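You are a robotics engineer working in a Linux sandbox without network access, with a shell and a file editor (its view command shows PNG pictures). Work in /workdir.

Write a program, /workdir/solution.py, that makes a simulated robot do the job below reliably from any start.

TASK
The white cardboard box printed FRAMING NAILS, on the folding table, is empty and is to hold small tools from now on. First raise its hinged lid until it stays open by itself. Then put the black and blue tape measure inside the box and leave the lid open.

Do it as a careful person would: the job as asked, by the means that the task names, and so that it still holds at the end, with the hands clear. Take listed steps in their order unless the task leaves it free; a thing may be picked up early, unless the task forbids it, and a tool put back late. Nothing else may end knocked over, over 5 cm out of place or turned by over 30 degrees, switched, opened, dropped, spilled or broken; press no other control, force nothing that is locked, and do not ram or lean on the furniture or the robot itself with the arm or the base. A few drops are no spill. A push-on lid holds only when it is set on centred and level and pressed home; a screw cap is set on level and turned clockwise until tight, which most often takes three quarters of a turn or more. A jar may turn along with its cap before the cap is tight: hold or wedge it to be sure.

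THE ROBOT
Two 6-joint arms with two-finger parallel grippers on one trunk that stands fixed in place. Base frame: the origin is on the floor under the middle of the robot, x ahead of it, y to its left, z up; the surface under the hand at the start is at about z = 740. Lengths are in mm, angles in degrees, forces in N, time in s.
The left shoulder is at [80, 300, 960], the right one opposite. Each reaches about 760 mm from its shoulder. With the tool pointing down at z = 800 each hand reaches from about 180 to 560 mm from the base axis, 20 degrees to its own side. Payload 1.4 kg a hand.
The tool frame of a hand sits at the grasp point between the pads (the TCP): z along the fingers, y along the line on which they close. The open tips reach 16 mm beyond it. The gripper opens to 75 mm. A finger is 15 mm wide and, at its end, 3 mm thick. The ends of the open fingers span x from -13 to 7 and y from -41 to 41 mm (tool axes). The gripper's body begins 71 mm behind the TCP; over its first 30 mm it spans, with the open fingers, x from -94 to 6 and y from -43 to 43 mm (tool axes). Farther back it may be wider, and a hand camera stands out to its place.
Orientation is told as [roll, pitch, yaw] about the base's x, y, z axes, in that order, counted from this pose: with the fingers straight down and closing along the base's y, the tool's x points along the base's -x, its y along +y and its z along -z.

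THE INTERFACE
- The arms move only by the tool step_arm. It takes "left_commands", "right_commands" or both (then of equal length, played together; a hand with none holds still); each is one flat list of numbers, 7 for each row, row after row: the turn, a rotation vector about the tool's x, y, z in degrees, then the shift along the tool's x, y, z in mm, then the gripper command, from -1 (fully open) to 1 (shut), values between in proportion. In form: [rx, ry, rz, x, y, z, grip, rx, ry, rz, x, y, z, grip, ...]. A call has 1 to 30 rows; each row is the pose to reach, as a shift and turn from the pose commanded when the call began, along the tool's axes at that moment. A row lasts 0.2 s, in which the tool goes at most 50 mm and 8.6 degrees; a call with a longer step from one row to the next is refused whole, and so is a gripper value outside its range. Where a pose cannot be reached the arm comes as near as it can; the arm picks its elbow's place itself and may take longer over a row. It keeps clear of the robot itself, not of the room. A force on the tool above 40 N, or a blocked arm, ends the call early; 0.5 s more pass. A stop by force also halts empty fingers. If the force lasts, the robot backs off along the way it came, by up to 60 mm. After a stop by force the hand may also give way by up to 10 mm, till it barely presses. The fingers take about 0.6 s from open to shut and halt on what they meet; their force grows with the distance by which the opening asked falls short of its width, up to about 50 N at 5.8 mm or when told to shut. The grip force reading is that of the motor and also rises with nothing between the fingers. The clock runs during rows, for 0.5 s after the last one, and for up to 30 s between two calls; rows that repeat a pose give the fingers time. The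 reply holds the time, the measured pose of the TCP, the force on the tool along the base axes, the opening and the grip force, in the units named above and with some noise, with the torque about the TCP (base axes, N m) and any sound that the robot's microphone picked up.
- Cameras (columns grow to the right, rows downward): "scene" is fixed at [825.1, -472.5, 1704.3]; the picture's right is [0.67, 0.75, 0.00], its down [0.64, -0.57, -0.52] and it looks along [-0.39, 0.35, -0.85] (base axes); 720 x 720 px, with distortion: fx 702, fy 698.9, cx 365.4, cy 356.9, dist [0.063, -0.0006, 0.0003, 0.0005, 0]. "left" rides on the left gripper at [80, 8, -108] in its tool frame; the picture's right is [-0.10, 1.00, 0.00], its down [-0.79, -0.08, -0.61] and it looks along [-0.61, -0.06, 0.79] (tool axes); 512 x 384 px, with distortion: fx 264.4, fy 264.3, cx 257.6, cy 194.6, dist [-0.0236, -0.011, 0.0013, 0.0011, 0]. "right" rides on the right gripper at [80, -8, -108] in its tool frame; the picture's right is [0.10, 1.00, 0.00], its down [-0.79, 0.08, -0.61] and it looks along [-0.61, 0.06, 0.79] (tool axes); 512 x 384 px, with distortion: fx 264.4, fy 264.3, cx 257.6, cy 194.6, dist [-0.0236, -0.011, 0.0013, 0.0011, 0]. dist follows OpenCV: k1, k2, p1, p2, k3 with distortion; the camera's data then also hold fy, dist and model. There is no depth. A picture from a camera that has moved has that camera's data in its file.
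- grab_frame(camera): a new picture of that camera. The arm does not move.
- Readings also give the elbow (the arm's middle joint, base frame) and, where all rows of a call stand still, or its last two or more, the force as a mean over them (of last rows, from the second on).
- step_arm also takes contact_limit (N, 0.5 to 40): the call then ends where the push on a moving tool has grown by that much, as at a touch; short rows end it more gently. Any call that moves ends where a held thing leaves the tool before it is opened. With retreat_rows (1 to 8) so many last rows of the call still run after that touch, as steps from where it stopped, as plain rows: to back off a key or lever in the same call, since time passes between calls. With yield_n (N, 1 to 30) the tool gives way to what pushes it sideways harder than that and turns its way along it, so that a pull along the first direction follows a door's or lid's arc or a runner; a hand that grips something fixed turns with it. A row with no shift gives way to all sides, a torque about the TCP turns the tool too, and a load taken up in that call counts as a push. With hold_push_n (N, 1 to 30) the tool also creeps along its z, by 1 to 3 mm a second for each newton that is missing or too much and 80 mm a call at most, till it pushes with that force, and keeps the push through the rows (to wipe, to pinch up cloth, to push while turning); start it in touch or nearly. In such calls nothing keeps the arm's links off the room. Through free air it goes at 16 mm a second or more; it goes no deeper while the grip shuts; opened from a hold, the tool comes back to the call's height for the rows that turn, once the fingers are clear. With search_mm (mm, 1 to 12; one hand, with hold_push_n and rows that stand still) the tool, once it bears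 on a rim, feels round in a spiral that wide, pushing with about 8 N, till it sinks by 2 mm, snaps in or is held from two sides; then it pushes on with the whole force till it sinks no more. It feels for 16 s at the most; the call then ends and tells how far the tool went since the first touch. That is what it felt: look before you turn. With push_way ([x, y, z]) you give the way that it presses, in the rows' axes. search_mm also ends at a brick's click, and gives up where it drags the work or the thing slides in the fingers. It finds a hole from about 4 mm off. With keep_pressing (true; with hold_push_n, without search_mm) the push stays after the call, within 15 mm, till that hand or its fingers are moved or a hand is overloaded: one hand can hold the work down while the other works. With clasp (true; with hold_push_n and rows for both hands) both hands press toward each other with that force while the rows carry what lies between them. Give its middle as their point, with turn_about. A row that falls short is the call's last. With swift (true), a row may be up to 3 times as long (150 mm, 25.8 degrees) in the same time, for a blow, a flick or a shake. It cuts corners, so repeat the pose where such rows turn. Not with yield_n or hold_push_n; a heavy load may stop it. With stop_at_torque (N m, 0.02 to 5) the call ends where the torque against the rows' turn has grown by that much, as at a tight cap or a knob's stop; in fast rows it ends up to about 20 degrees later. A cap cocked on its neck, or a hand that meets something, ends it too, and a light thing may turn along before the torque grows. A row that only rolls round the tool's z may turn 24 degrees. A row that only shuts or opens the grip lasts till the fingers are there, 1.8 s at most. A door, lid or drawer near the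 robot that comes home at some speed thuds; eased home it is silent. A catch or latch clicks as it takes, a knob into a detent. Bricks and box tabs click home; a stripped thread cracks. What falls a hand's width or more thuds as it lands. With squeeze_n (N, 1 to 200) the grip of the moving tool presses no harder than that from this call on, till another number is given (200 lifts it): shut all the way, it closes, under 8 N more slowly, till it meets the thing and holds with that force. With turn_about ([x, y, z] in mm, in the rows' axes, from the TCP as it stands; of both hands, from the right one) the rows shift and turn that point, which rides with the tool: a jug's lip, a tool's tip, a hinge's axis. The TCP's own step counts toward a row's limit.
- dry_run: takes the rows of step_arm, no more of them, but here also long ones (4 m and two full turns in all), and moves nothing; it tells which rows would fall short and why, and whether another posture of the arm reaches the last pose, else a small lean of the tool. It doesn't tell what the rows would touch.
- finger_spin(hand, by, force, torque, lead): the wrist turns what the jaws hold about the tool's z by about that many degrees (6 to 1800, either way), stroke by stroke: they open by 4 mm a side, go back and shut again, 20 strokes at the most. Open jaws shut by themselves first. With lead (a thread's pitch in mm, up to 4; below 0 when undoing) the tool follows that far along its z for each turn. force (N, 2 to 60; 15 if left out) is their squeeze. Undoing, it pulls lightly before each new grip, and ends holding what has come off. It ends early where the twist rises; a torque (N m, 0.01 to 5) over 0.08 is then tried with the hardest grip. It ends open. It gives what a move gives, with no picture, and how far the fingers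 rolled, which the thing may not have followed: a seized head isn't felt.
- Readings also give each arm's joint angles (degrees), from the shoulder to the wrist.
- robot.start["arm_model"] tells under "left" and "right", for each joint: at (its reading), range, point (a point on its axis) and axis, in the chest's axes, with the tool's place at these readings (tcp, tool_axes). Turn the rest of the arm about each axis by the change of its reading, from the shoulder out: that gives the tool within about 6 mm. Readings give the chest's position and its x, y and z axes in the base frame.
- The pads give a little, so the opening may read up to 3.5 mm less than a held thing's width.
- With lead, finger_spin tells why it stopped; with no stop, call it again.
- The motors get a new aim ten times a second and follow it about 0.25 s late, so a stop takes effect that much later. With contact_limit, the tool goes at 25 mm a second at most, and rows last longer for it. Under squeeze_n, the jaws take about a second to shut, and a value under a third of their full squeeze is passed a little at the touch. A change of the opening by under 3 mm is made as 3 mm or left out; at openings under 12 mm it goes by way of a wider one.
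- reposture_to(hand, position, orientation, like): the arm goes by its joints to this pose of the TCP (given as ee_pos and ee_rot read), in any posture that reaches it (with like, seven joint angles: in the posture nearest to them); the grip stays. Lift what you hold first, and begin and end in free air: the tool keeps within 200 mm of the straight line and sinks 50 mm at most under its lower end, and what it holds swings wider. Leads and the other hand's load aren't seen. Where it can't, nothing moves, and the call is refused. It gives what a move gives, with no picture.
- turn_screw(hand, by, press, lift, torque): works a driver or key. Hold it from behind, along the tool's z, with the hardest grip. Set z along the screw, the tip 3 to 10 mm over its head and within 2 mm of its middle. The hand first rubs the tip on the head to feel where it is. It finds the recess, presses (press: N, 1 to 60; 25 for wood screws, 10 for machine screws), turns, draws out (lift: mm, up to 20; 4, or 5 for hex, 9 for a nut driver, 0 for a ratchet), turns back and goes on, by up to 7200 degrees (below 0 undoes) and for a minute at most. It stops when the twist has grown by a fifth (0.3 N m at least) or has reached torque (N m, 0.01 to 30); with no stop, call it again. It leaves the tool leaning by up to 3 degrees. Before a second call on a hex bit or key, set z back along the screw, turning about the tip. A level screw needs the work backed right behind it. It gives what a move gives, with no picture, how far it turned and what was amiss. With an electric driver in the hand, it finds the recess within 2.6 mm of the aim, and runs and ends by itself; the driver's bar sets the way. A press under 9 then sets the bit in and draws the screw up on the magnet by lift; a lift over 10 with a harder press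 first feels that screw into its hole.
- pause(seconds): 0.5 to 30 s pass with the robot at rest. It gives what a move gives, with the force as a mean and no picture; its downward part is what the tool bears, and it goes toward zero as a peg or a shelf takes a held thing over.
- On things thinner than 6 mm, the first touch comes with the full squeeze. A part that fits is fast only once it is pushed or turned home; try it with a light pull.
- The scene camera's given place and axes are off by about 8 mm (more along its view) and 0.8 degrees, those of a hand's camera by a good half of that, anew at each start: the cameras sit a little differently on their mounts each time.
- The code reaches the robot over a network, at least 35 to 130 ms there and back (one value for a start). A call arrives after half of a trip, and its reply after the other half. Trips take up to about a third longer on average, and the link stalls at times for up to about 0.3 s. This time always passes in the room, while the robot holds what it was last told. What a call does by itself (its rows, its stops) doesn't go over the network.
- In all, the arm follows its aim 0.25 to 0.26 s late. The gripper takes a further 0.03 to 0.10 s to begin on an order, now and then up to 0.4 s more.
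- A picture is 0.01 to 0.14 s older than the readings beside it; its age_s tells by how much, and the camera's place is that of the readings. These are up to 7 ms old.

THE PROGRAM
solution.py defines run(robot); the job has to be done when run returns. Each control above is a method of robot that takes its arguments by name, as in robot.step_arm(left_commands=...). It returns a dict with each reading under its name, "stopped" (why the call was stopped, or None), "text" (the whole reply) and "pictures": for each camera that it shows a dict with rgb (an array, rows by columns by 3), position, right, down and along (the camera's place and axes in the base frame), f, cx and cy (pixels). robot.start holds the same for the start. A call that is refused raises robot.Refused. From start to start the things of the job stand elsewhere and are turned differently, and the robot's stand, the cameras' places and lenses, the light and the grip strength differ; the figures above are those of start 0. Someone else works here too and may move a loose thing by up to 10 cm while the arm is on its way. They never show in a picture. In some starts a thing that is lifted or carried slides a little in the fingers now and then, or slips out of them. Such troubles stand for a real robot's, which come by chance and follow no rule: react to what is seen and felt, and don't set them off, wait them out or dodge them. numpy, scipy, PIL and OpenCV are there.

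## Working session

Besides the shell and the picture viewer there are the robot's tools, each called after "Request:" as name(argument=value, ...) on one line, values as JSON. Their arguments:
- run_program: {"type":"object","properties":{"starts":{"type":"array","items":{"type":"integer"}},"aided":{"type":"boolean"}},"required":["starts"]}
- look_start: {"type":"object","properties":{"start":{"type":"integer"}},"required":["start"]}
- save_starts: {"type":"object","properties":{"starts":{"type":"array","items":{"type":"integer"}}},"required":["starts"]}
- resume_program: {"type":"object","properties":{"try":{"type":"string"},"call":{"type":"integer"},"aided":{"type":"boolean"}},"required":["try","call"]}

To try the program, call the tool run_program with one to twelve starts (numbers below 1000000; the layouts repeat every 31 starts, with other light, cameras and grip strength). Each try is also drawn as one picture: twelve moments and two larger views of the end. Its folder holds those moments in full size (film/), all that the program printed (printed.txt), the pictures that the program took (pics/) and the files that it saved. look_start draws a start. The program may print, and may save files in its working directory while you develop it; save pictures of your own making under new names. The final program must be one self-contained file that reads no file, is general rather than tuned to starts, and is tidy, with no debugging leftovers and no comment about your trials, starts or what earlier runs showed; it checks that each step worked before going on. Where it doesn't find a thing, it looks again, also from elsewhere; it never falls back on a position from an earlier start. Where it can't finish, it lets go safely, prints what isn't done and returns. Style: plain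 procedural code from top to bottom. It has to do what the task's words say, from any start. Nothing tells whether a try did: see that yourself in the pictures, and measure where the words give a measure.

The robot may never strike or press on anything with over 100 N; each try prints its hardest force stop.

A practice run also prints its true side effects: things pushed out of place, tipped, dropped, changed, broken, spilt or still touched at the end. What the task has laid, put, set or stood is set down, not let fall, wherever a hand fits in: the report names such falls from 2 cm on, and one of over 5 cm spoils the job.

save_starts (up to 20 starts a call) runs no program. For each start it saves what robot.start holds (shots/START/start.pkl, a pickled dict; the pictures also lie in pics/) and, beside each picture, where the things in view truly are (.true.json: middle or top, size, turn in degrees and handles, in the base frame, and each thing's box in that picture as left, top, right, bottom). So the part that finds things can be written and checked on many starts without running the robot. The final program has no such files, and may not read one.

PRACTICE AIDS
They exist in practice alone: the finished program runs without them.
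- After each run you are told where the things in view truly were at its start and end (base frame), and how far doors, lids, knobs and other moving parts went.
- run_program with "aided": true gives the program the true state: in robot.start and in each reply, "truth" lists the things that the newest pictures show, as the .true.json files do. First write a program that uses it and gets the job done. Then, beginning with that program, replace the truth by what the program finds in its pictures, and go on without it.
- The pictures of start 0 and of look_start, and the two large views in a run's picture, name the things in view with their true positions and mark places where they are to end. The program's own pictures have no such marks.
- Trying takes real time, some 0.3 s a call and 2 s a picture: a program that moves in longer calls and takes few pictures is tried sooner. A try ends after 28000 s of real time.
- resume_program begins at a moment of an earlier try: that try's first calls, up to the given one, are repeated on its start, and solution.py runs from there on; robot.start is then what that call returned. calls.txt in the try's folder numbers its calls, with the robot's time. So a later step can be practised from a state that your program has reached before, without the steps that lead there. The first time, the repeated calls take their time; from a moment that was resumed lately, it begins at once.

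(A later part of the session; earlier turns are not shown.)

View /workdir/dev/za.png

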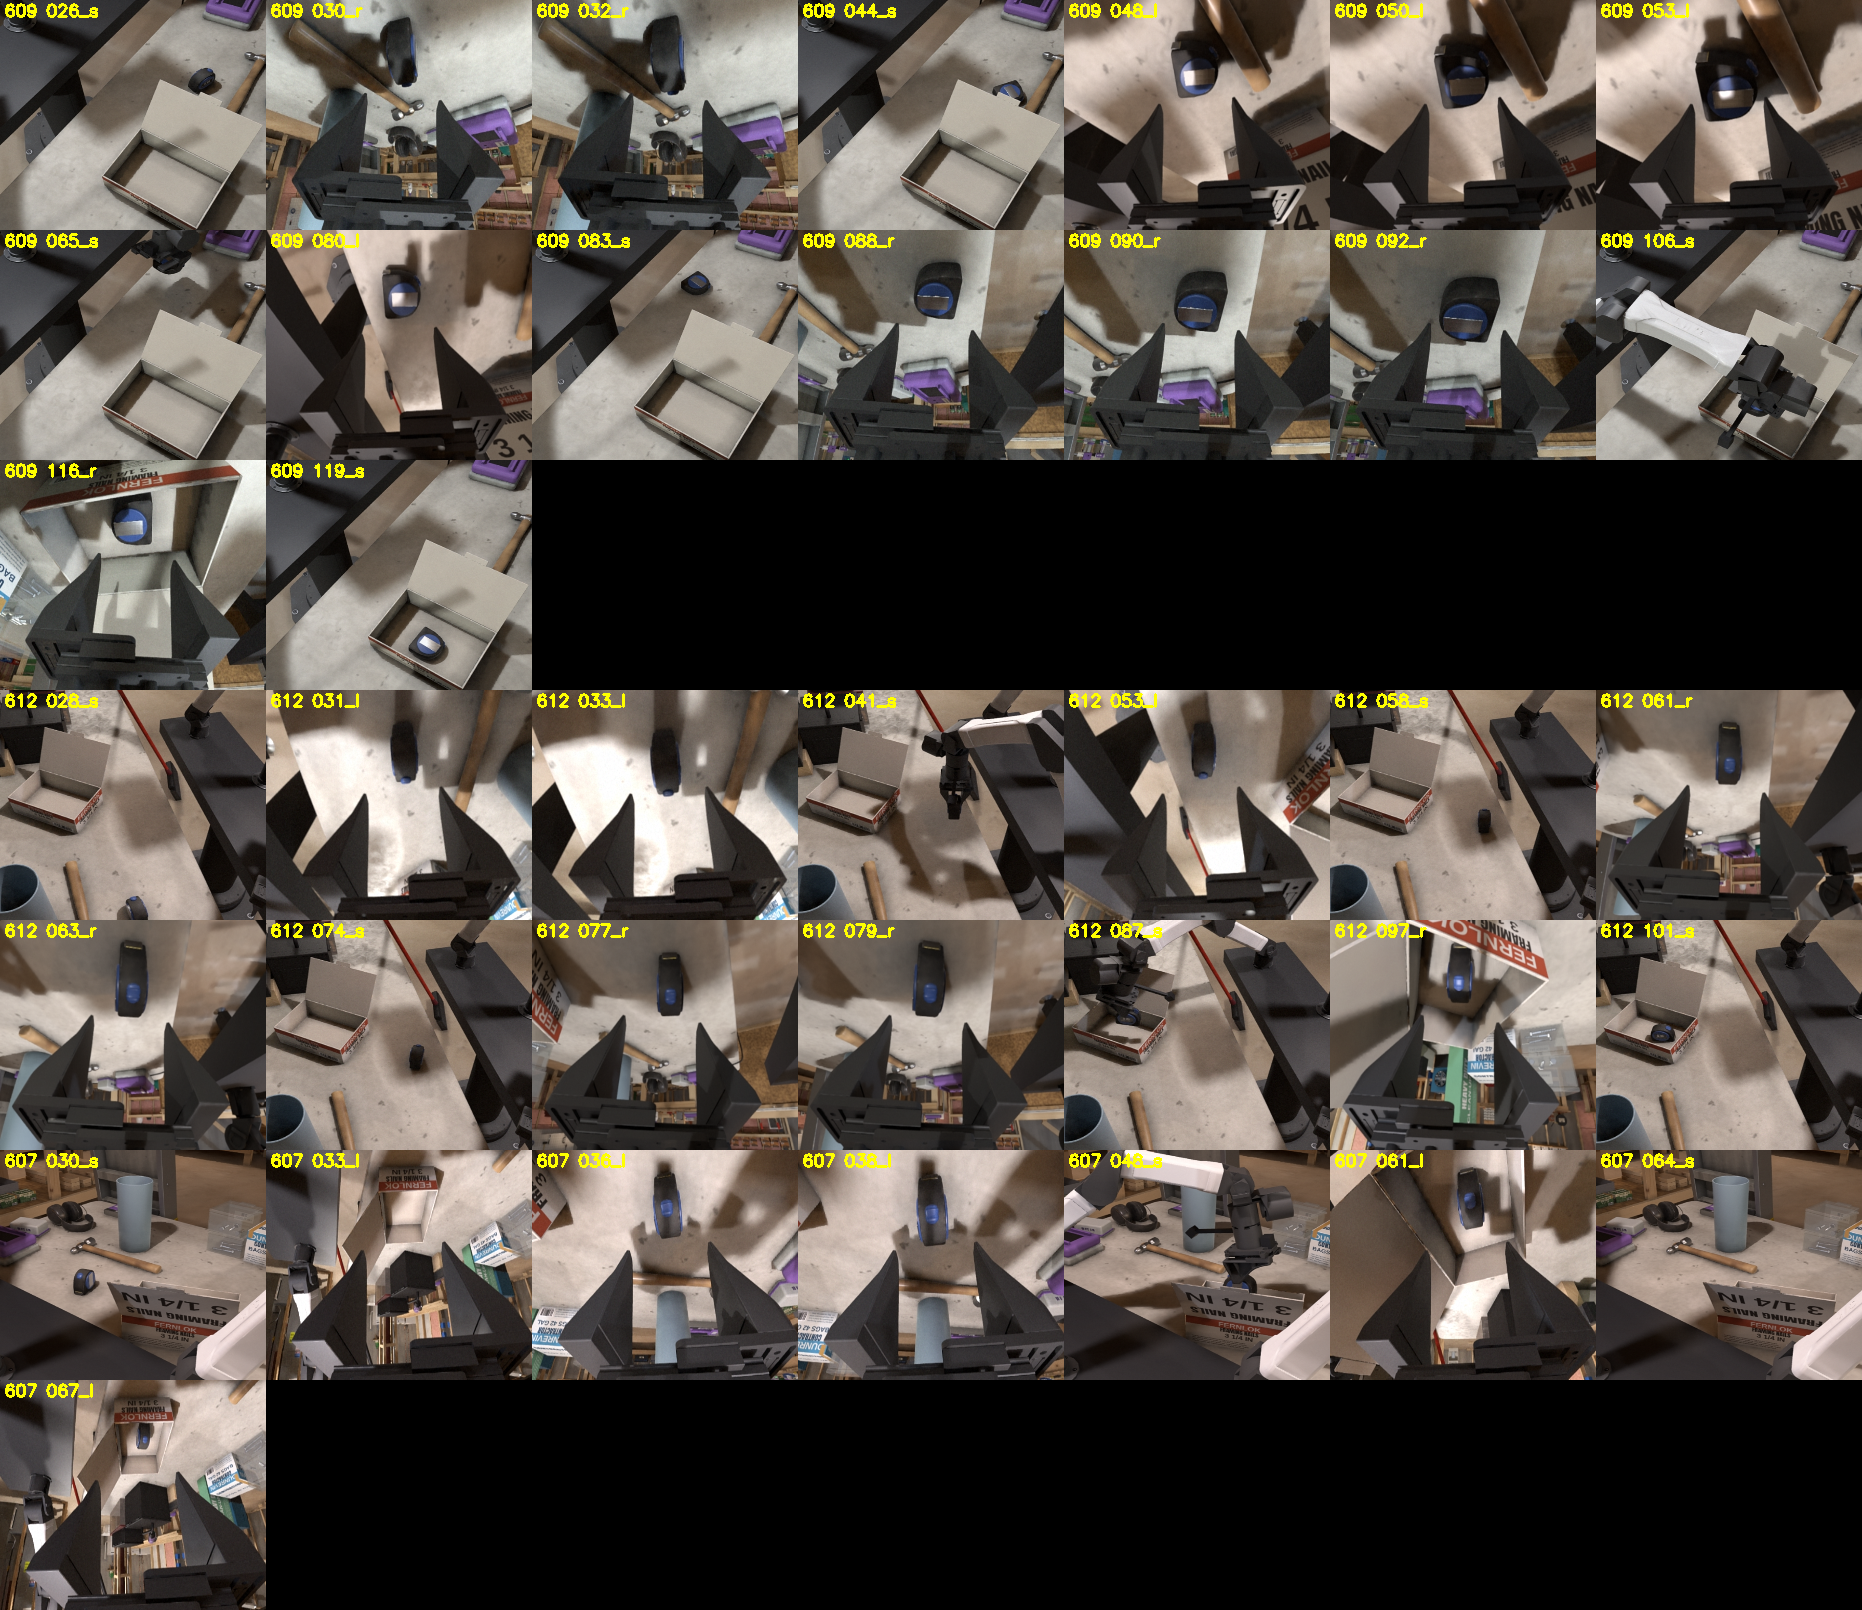

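View /workdir/dev/zb.png

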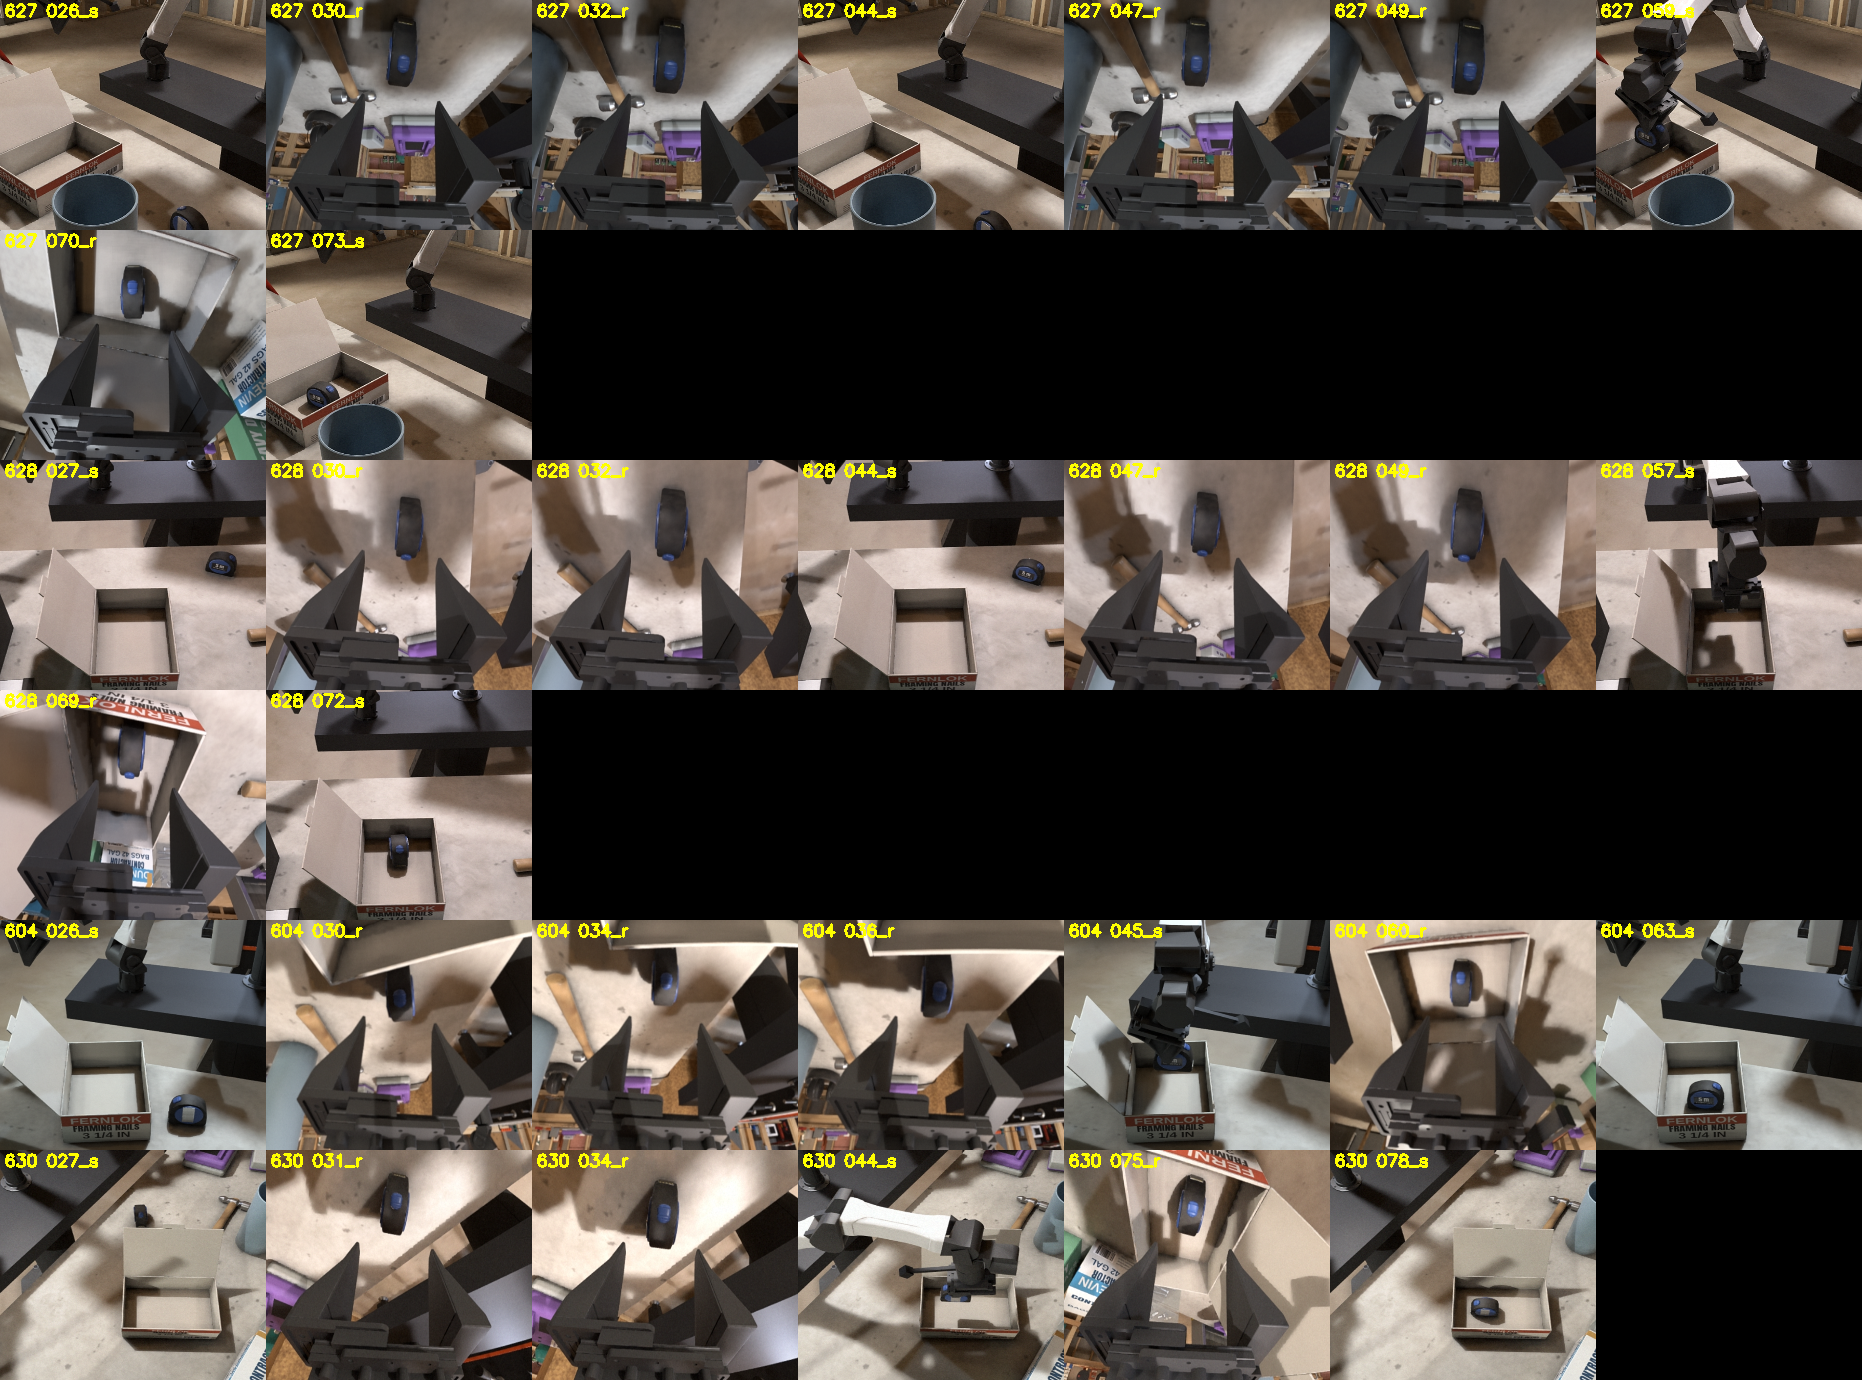

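View /workdir/dev/zc.png

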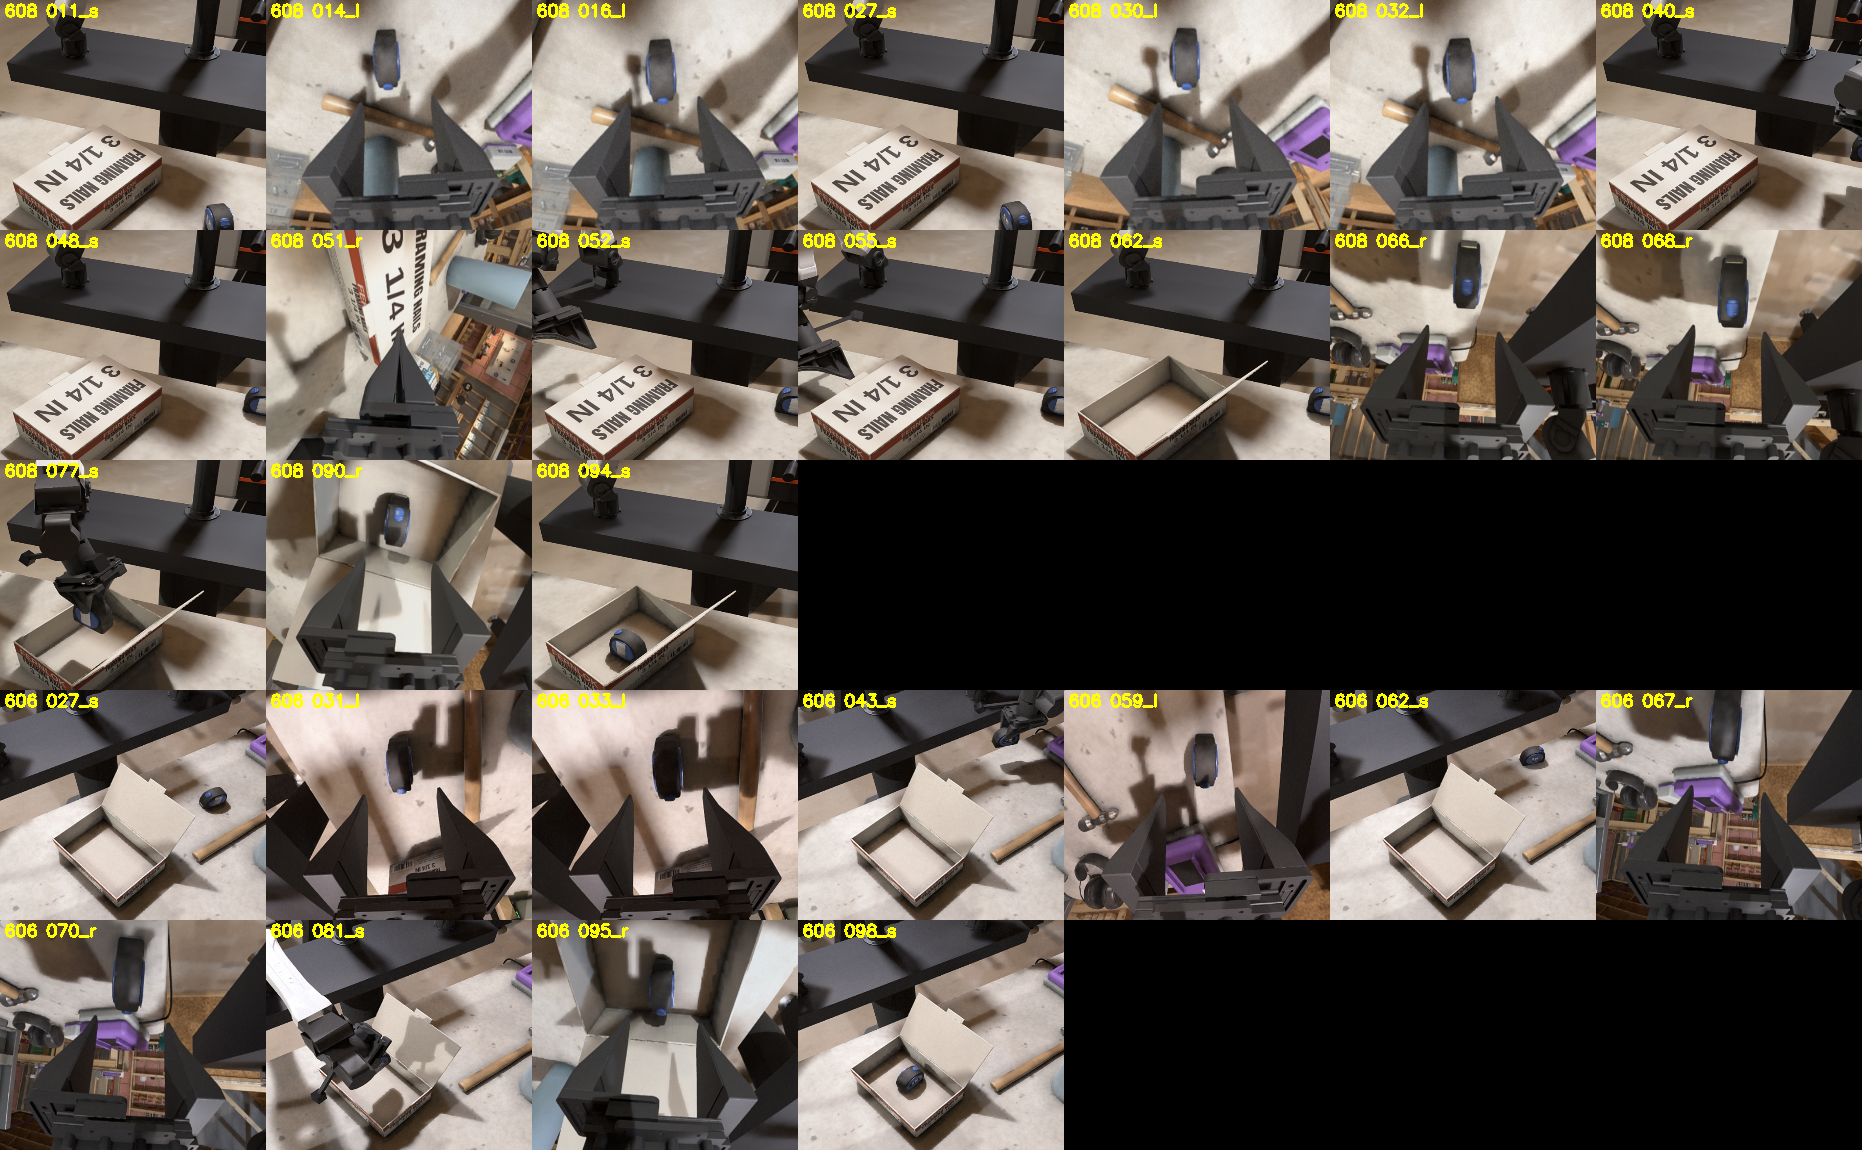

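```bash
cd /workdir/runs; for r in $(ls | cut -c1-3 | sort -u); do ds=$(ls -d ${r}_*); d=$(echo $ds | cut -d' ' -f1); echo "$r n=$(echo $ds | wc -w) dbg=$(grep -c 'def dbg' $d/solution.py) truthlog=$(grep -c '| lid' $d/log.txt 2>/dev/null) starts: $(echo $ds | sed 's/[0-9]*_start//g') | notdone: $(grep -l 'Not done' ${r}_*/printed.txt 2>/dev/null | tr '\n' ' ')"; done | cut -c1-220; cmp ../solution.py 043_start630/solution.py && echo final-unchanged
```

```text
003 n=1 dbg=0 truthlog= starts: 2 | notdone: 
004 n=1 dbg=0 truthlog= starts: 2 | notdone: 
005 n=1 dbg=0 truthlog= starts: 2 | notdone: 
006 n=3 dbg=1 truthlog= starts: 0 23 6 | notdone: 
007 n=1 dbg=1 truthlog= starts: 6 | notdone: 
008 n=3 dbg=1 truthlog= starts: 2 23 6 | notdone: 
009 n=10 dbg=1 truthlog=11 starts: 1 11 12 16 21 23 29 3 6 8 | notdone: 
010 n=6 dbg=5 truthlog=1 starts: 0 1 13 21 23 5 | notdone: 010_start0/printed.txt 
011 n=12 dbg=5 truthlog=2 starts: 31 33 34 35 37 38 39 40 41 42 43 45 | notdone: 011_start41/printed.txt 
012 n=12 dbg=5 truthlog=2 starts: 41 46 47 48 49 50 51 53 55 56 57 58 | notdone: 012_start47/printed.txt 012_start50/printed.txt 
013 n=1 dbg=5 truthlog= starts: 47 | notdone: 
014 n=1 dbg=5 truthlog= starts: 47 | notdone: 
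015 n=12 dbg=5 truthlog=2 starts: 36 44 47 50 52 54 59 60 61 65 78 84 | notdone: 
016 n=12 dbg=5 truthlog=2 starts: 109 115 44 67 72 75 79 81 82 83 85 87 | notdone: 
017 n=12 dbg=5 truthlog=3 starts: 100 101 102 104 105 107 93 94 95 96 97 99 | notdone: 
018 n=12 dbg=0 truthlog= starts: 200 201 202 203 204 205 206 207 208 209 210 211 | notdone: 018_start204/printed.txt 
019 n=8 dbg=6 truthlog=2 starts: 204 206 209 46 47 5 52 54 | notdone: 
020 n=6 dbg=5 truthlog= starts: 204 209 46 47 5 52 | notdone: 
021 n=5 dbg=5 truthlog=2 starts: 204 209 46 47 5 | notdone: 021_start5/printed.txt 
022 n=12 dbg=0 truthlog= starts: 212 213 214 215 216 217 218 219 220 221 222 223 | notdone: 
023 n=12 dbg=0 truthlog= starts: 224 225 226 227 228 229 230 231 232 233 234 235 | notdone: 
024 n=12 dbg=0 truthlog= starts: 236 237 238 239 240 241 242 268 271 299 302 333 | notdone: 024_start333/printed.txt 
025 n=1 dbg=0 truthlog= starts: 333 | notdone: 
026 n=1 dbg=0 truthlog= starts: 238 | notdone: 
027 n=1 dbg=0 truthlog= starts: 238 | notdone: 
028 n=12 dbg=0 truthlog= starts: 333 400 401 402 403 404 405 406 407 408 409 410 | notdone: 028_start408/printed.txt 
029 n=1 dbg=5 truthlog=1 starts: 408 | notdone: 029_start408/printed.txt 
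030 n=1 dbg=5 truthlog=1 starts: 408 | notdone: 030_start408/printed.txt 
031 n=6 dbg=5 truthlog=2 starts: 400 401 403 406 408 409 | notdone: 
032 n=1 dbg=5 truthlog=1 starts: 408 | notdone: 032_start408/printed.txt 
033 n=8 dbg=5 truthlog=2 starts: 400 401 402 403 404 405 407 410 | notdone: 
034 n=8 dbg=5 truthlog=2 starts: 400 401 402 403 404 405 407 410 | notdone: 
035 n=3 dbg=5 truthlog=2 starts: 400 401 403 | notdone: 
036 n=10 dbg=5 truthlog=2 starts: 411 412 413 414 415 416 417 418 419 420 | notdone: 
037 n=8 dbg=5 truthlog=3 starts: 421 422 423 424 425 426 427 428 | notdone: 037_start424/printed.txt 037_start426/printed.txt 037_start427/printed.txt 
038 n=12 dbg=0 truthlog= starts: 512 513 514 515 516 517 518 519 520 521 522 523 | notdone: 
039 n=1 dbg=5 truthlog=2 starts: 517 | notdone: 
040 n=4 dbg=5 truthlog=2 starts: 238 424 517 548 | notdone: 
041 n=11 dbg=0 truthlog= starts: 600 601 602 603 604 605 606 607 608 609 610 | notdone: 
042 n=10 dbg=0 truthlog= starts: 611 612 613 614 615 616 617 618 619 620 | notdone: 
043 n=10 dbg=0 truthlog= starts: 621 622 623 624 625 626 627 628 629 630 | notdone: 
final-unchanged
```

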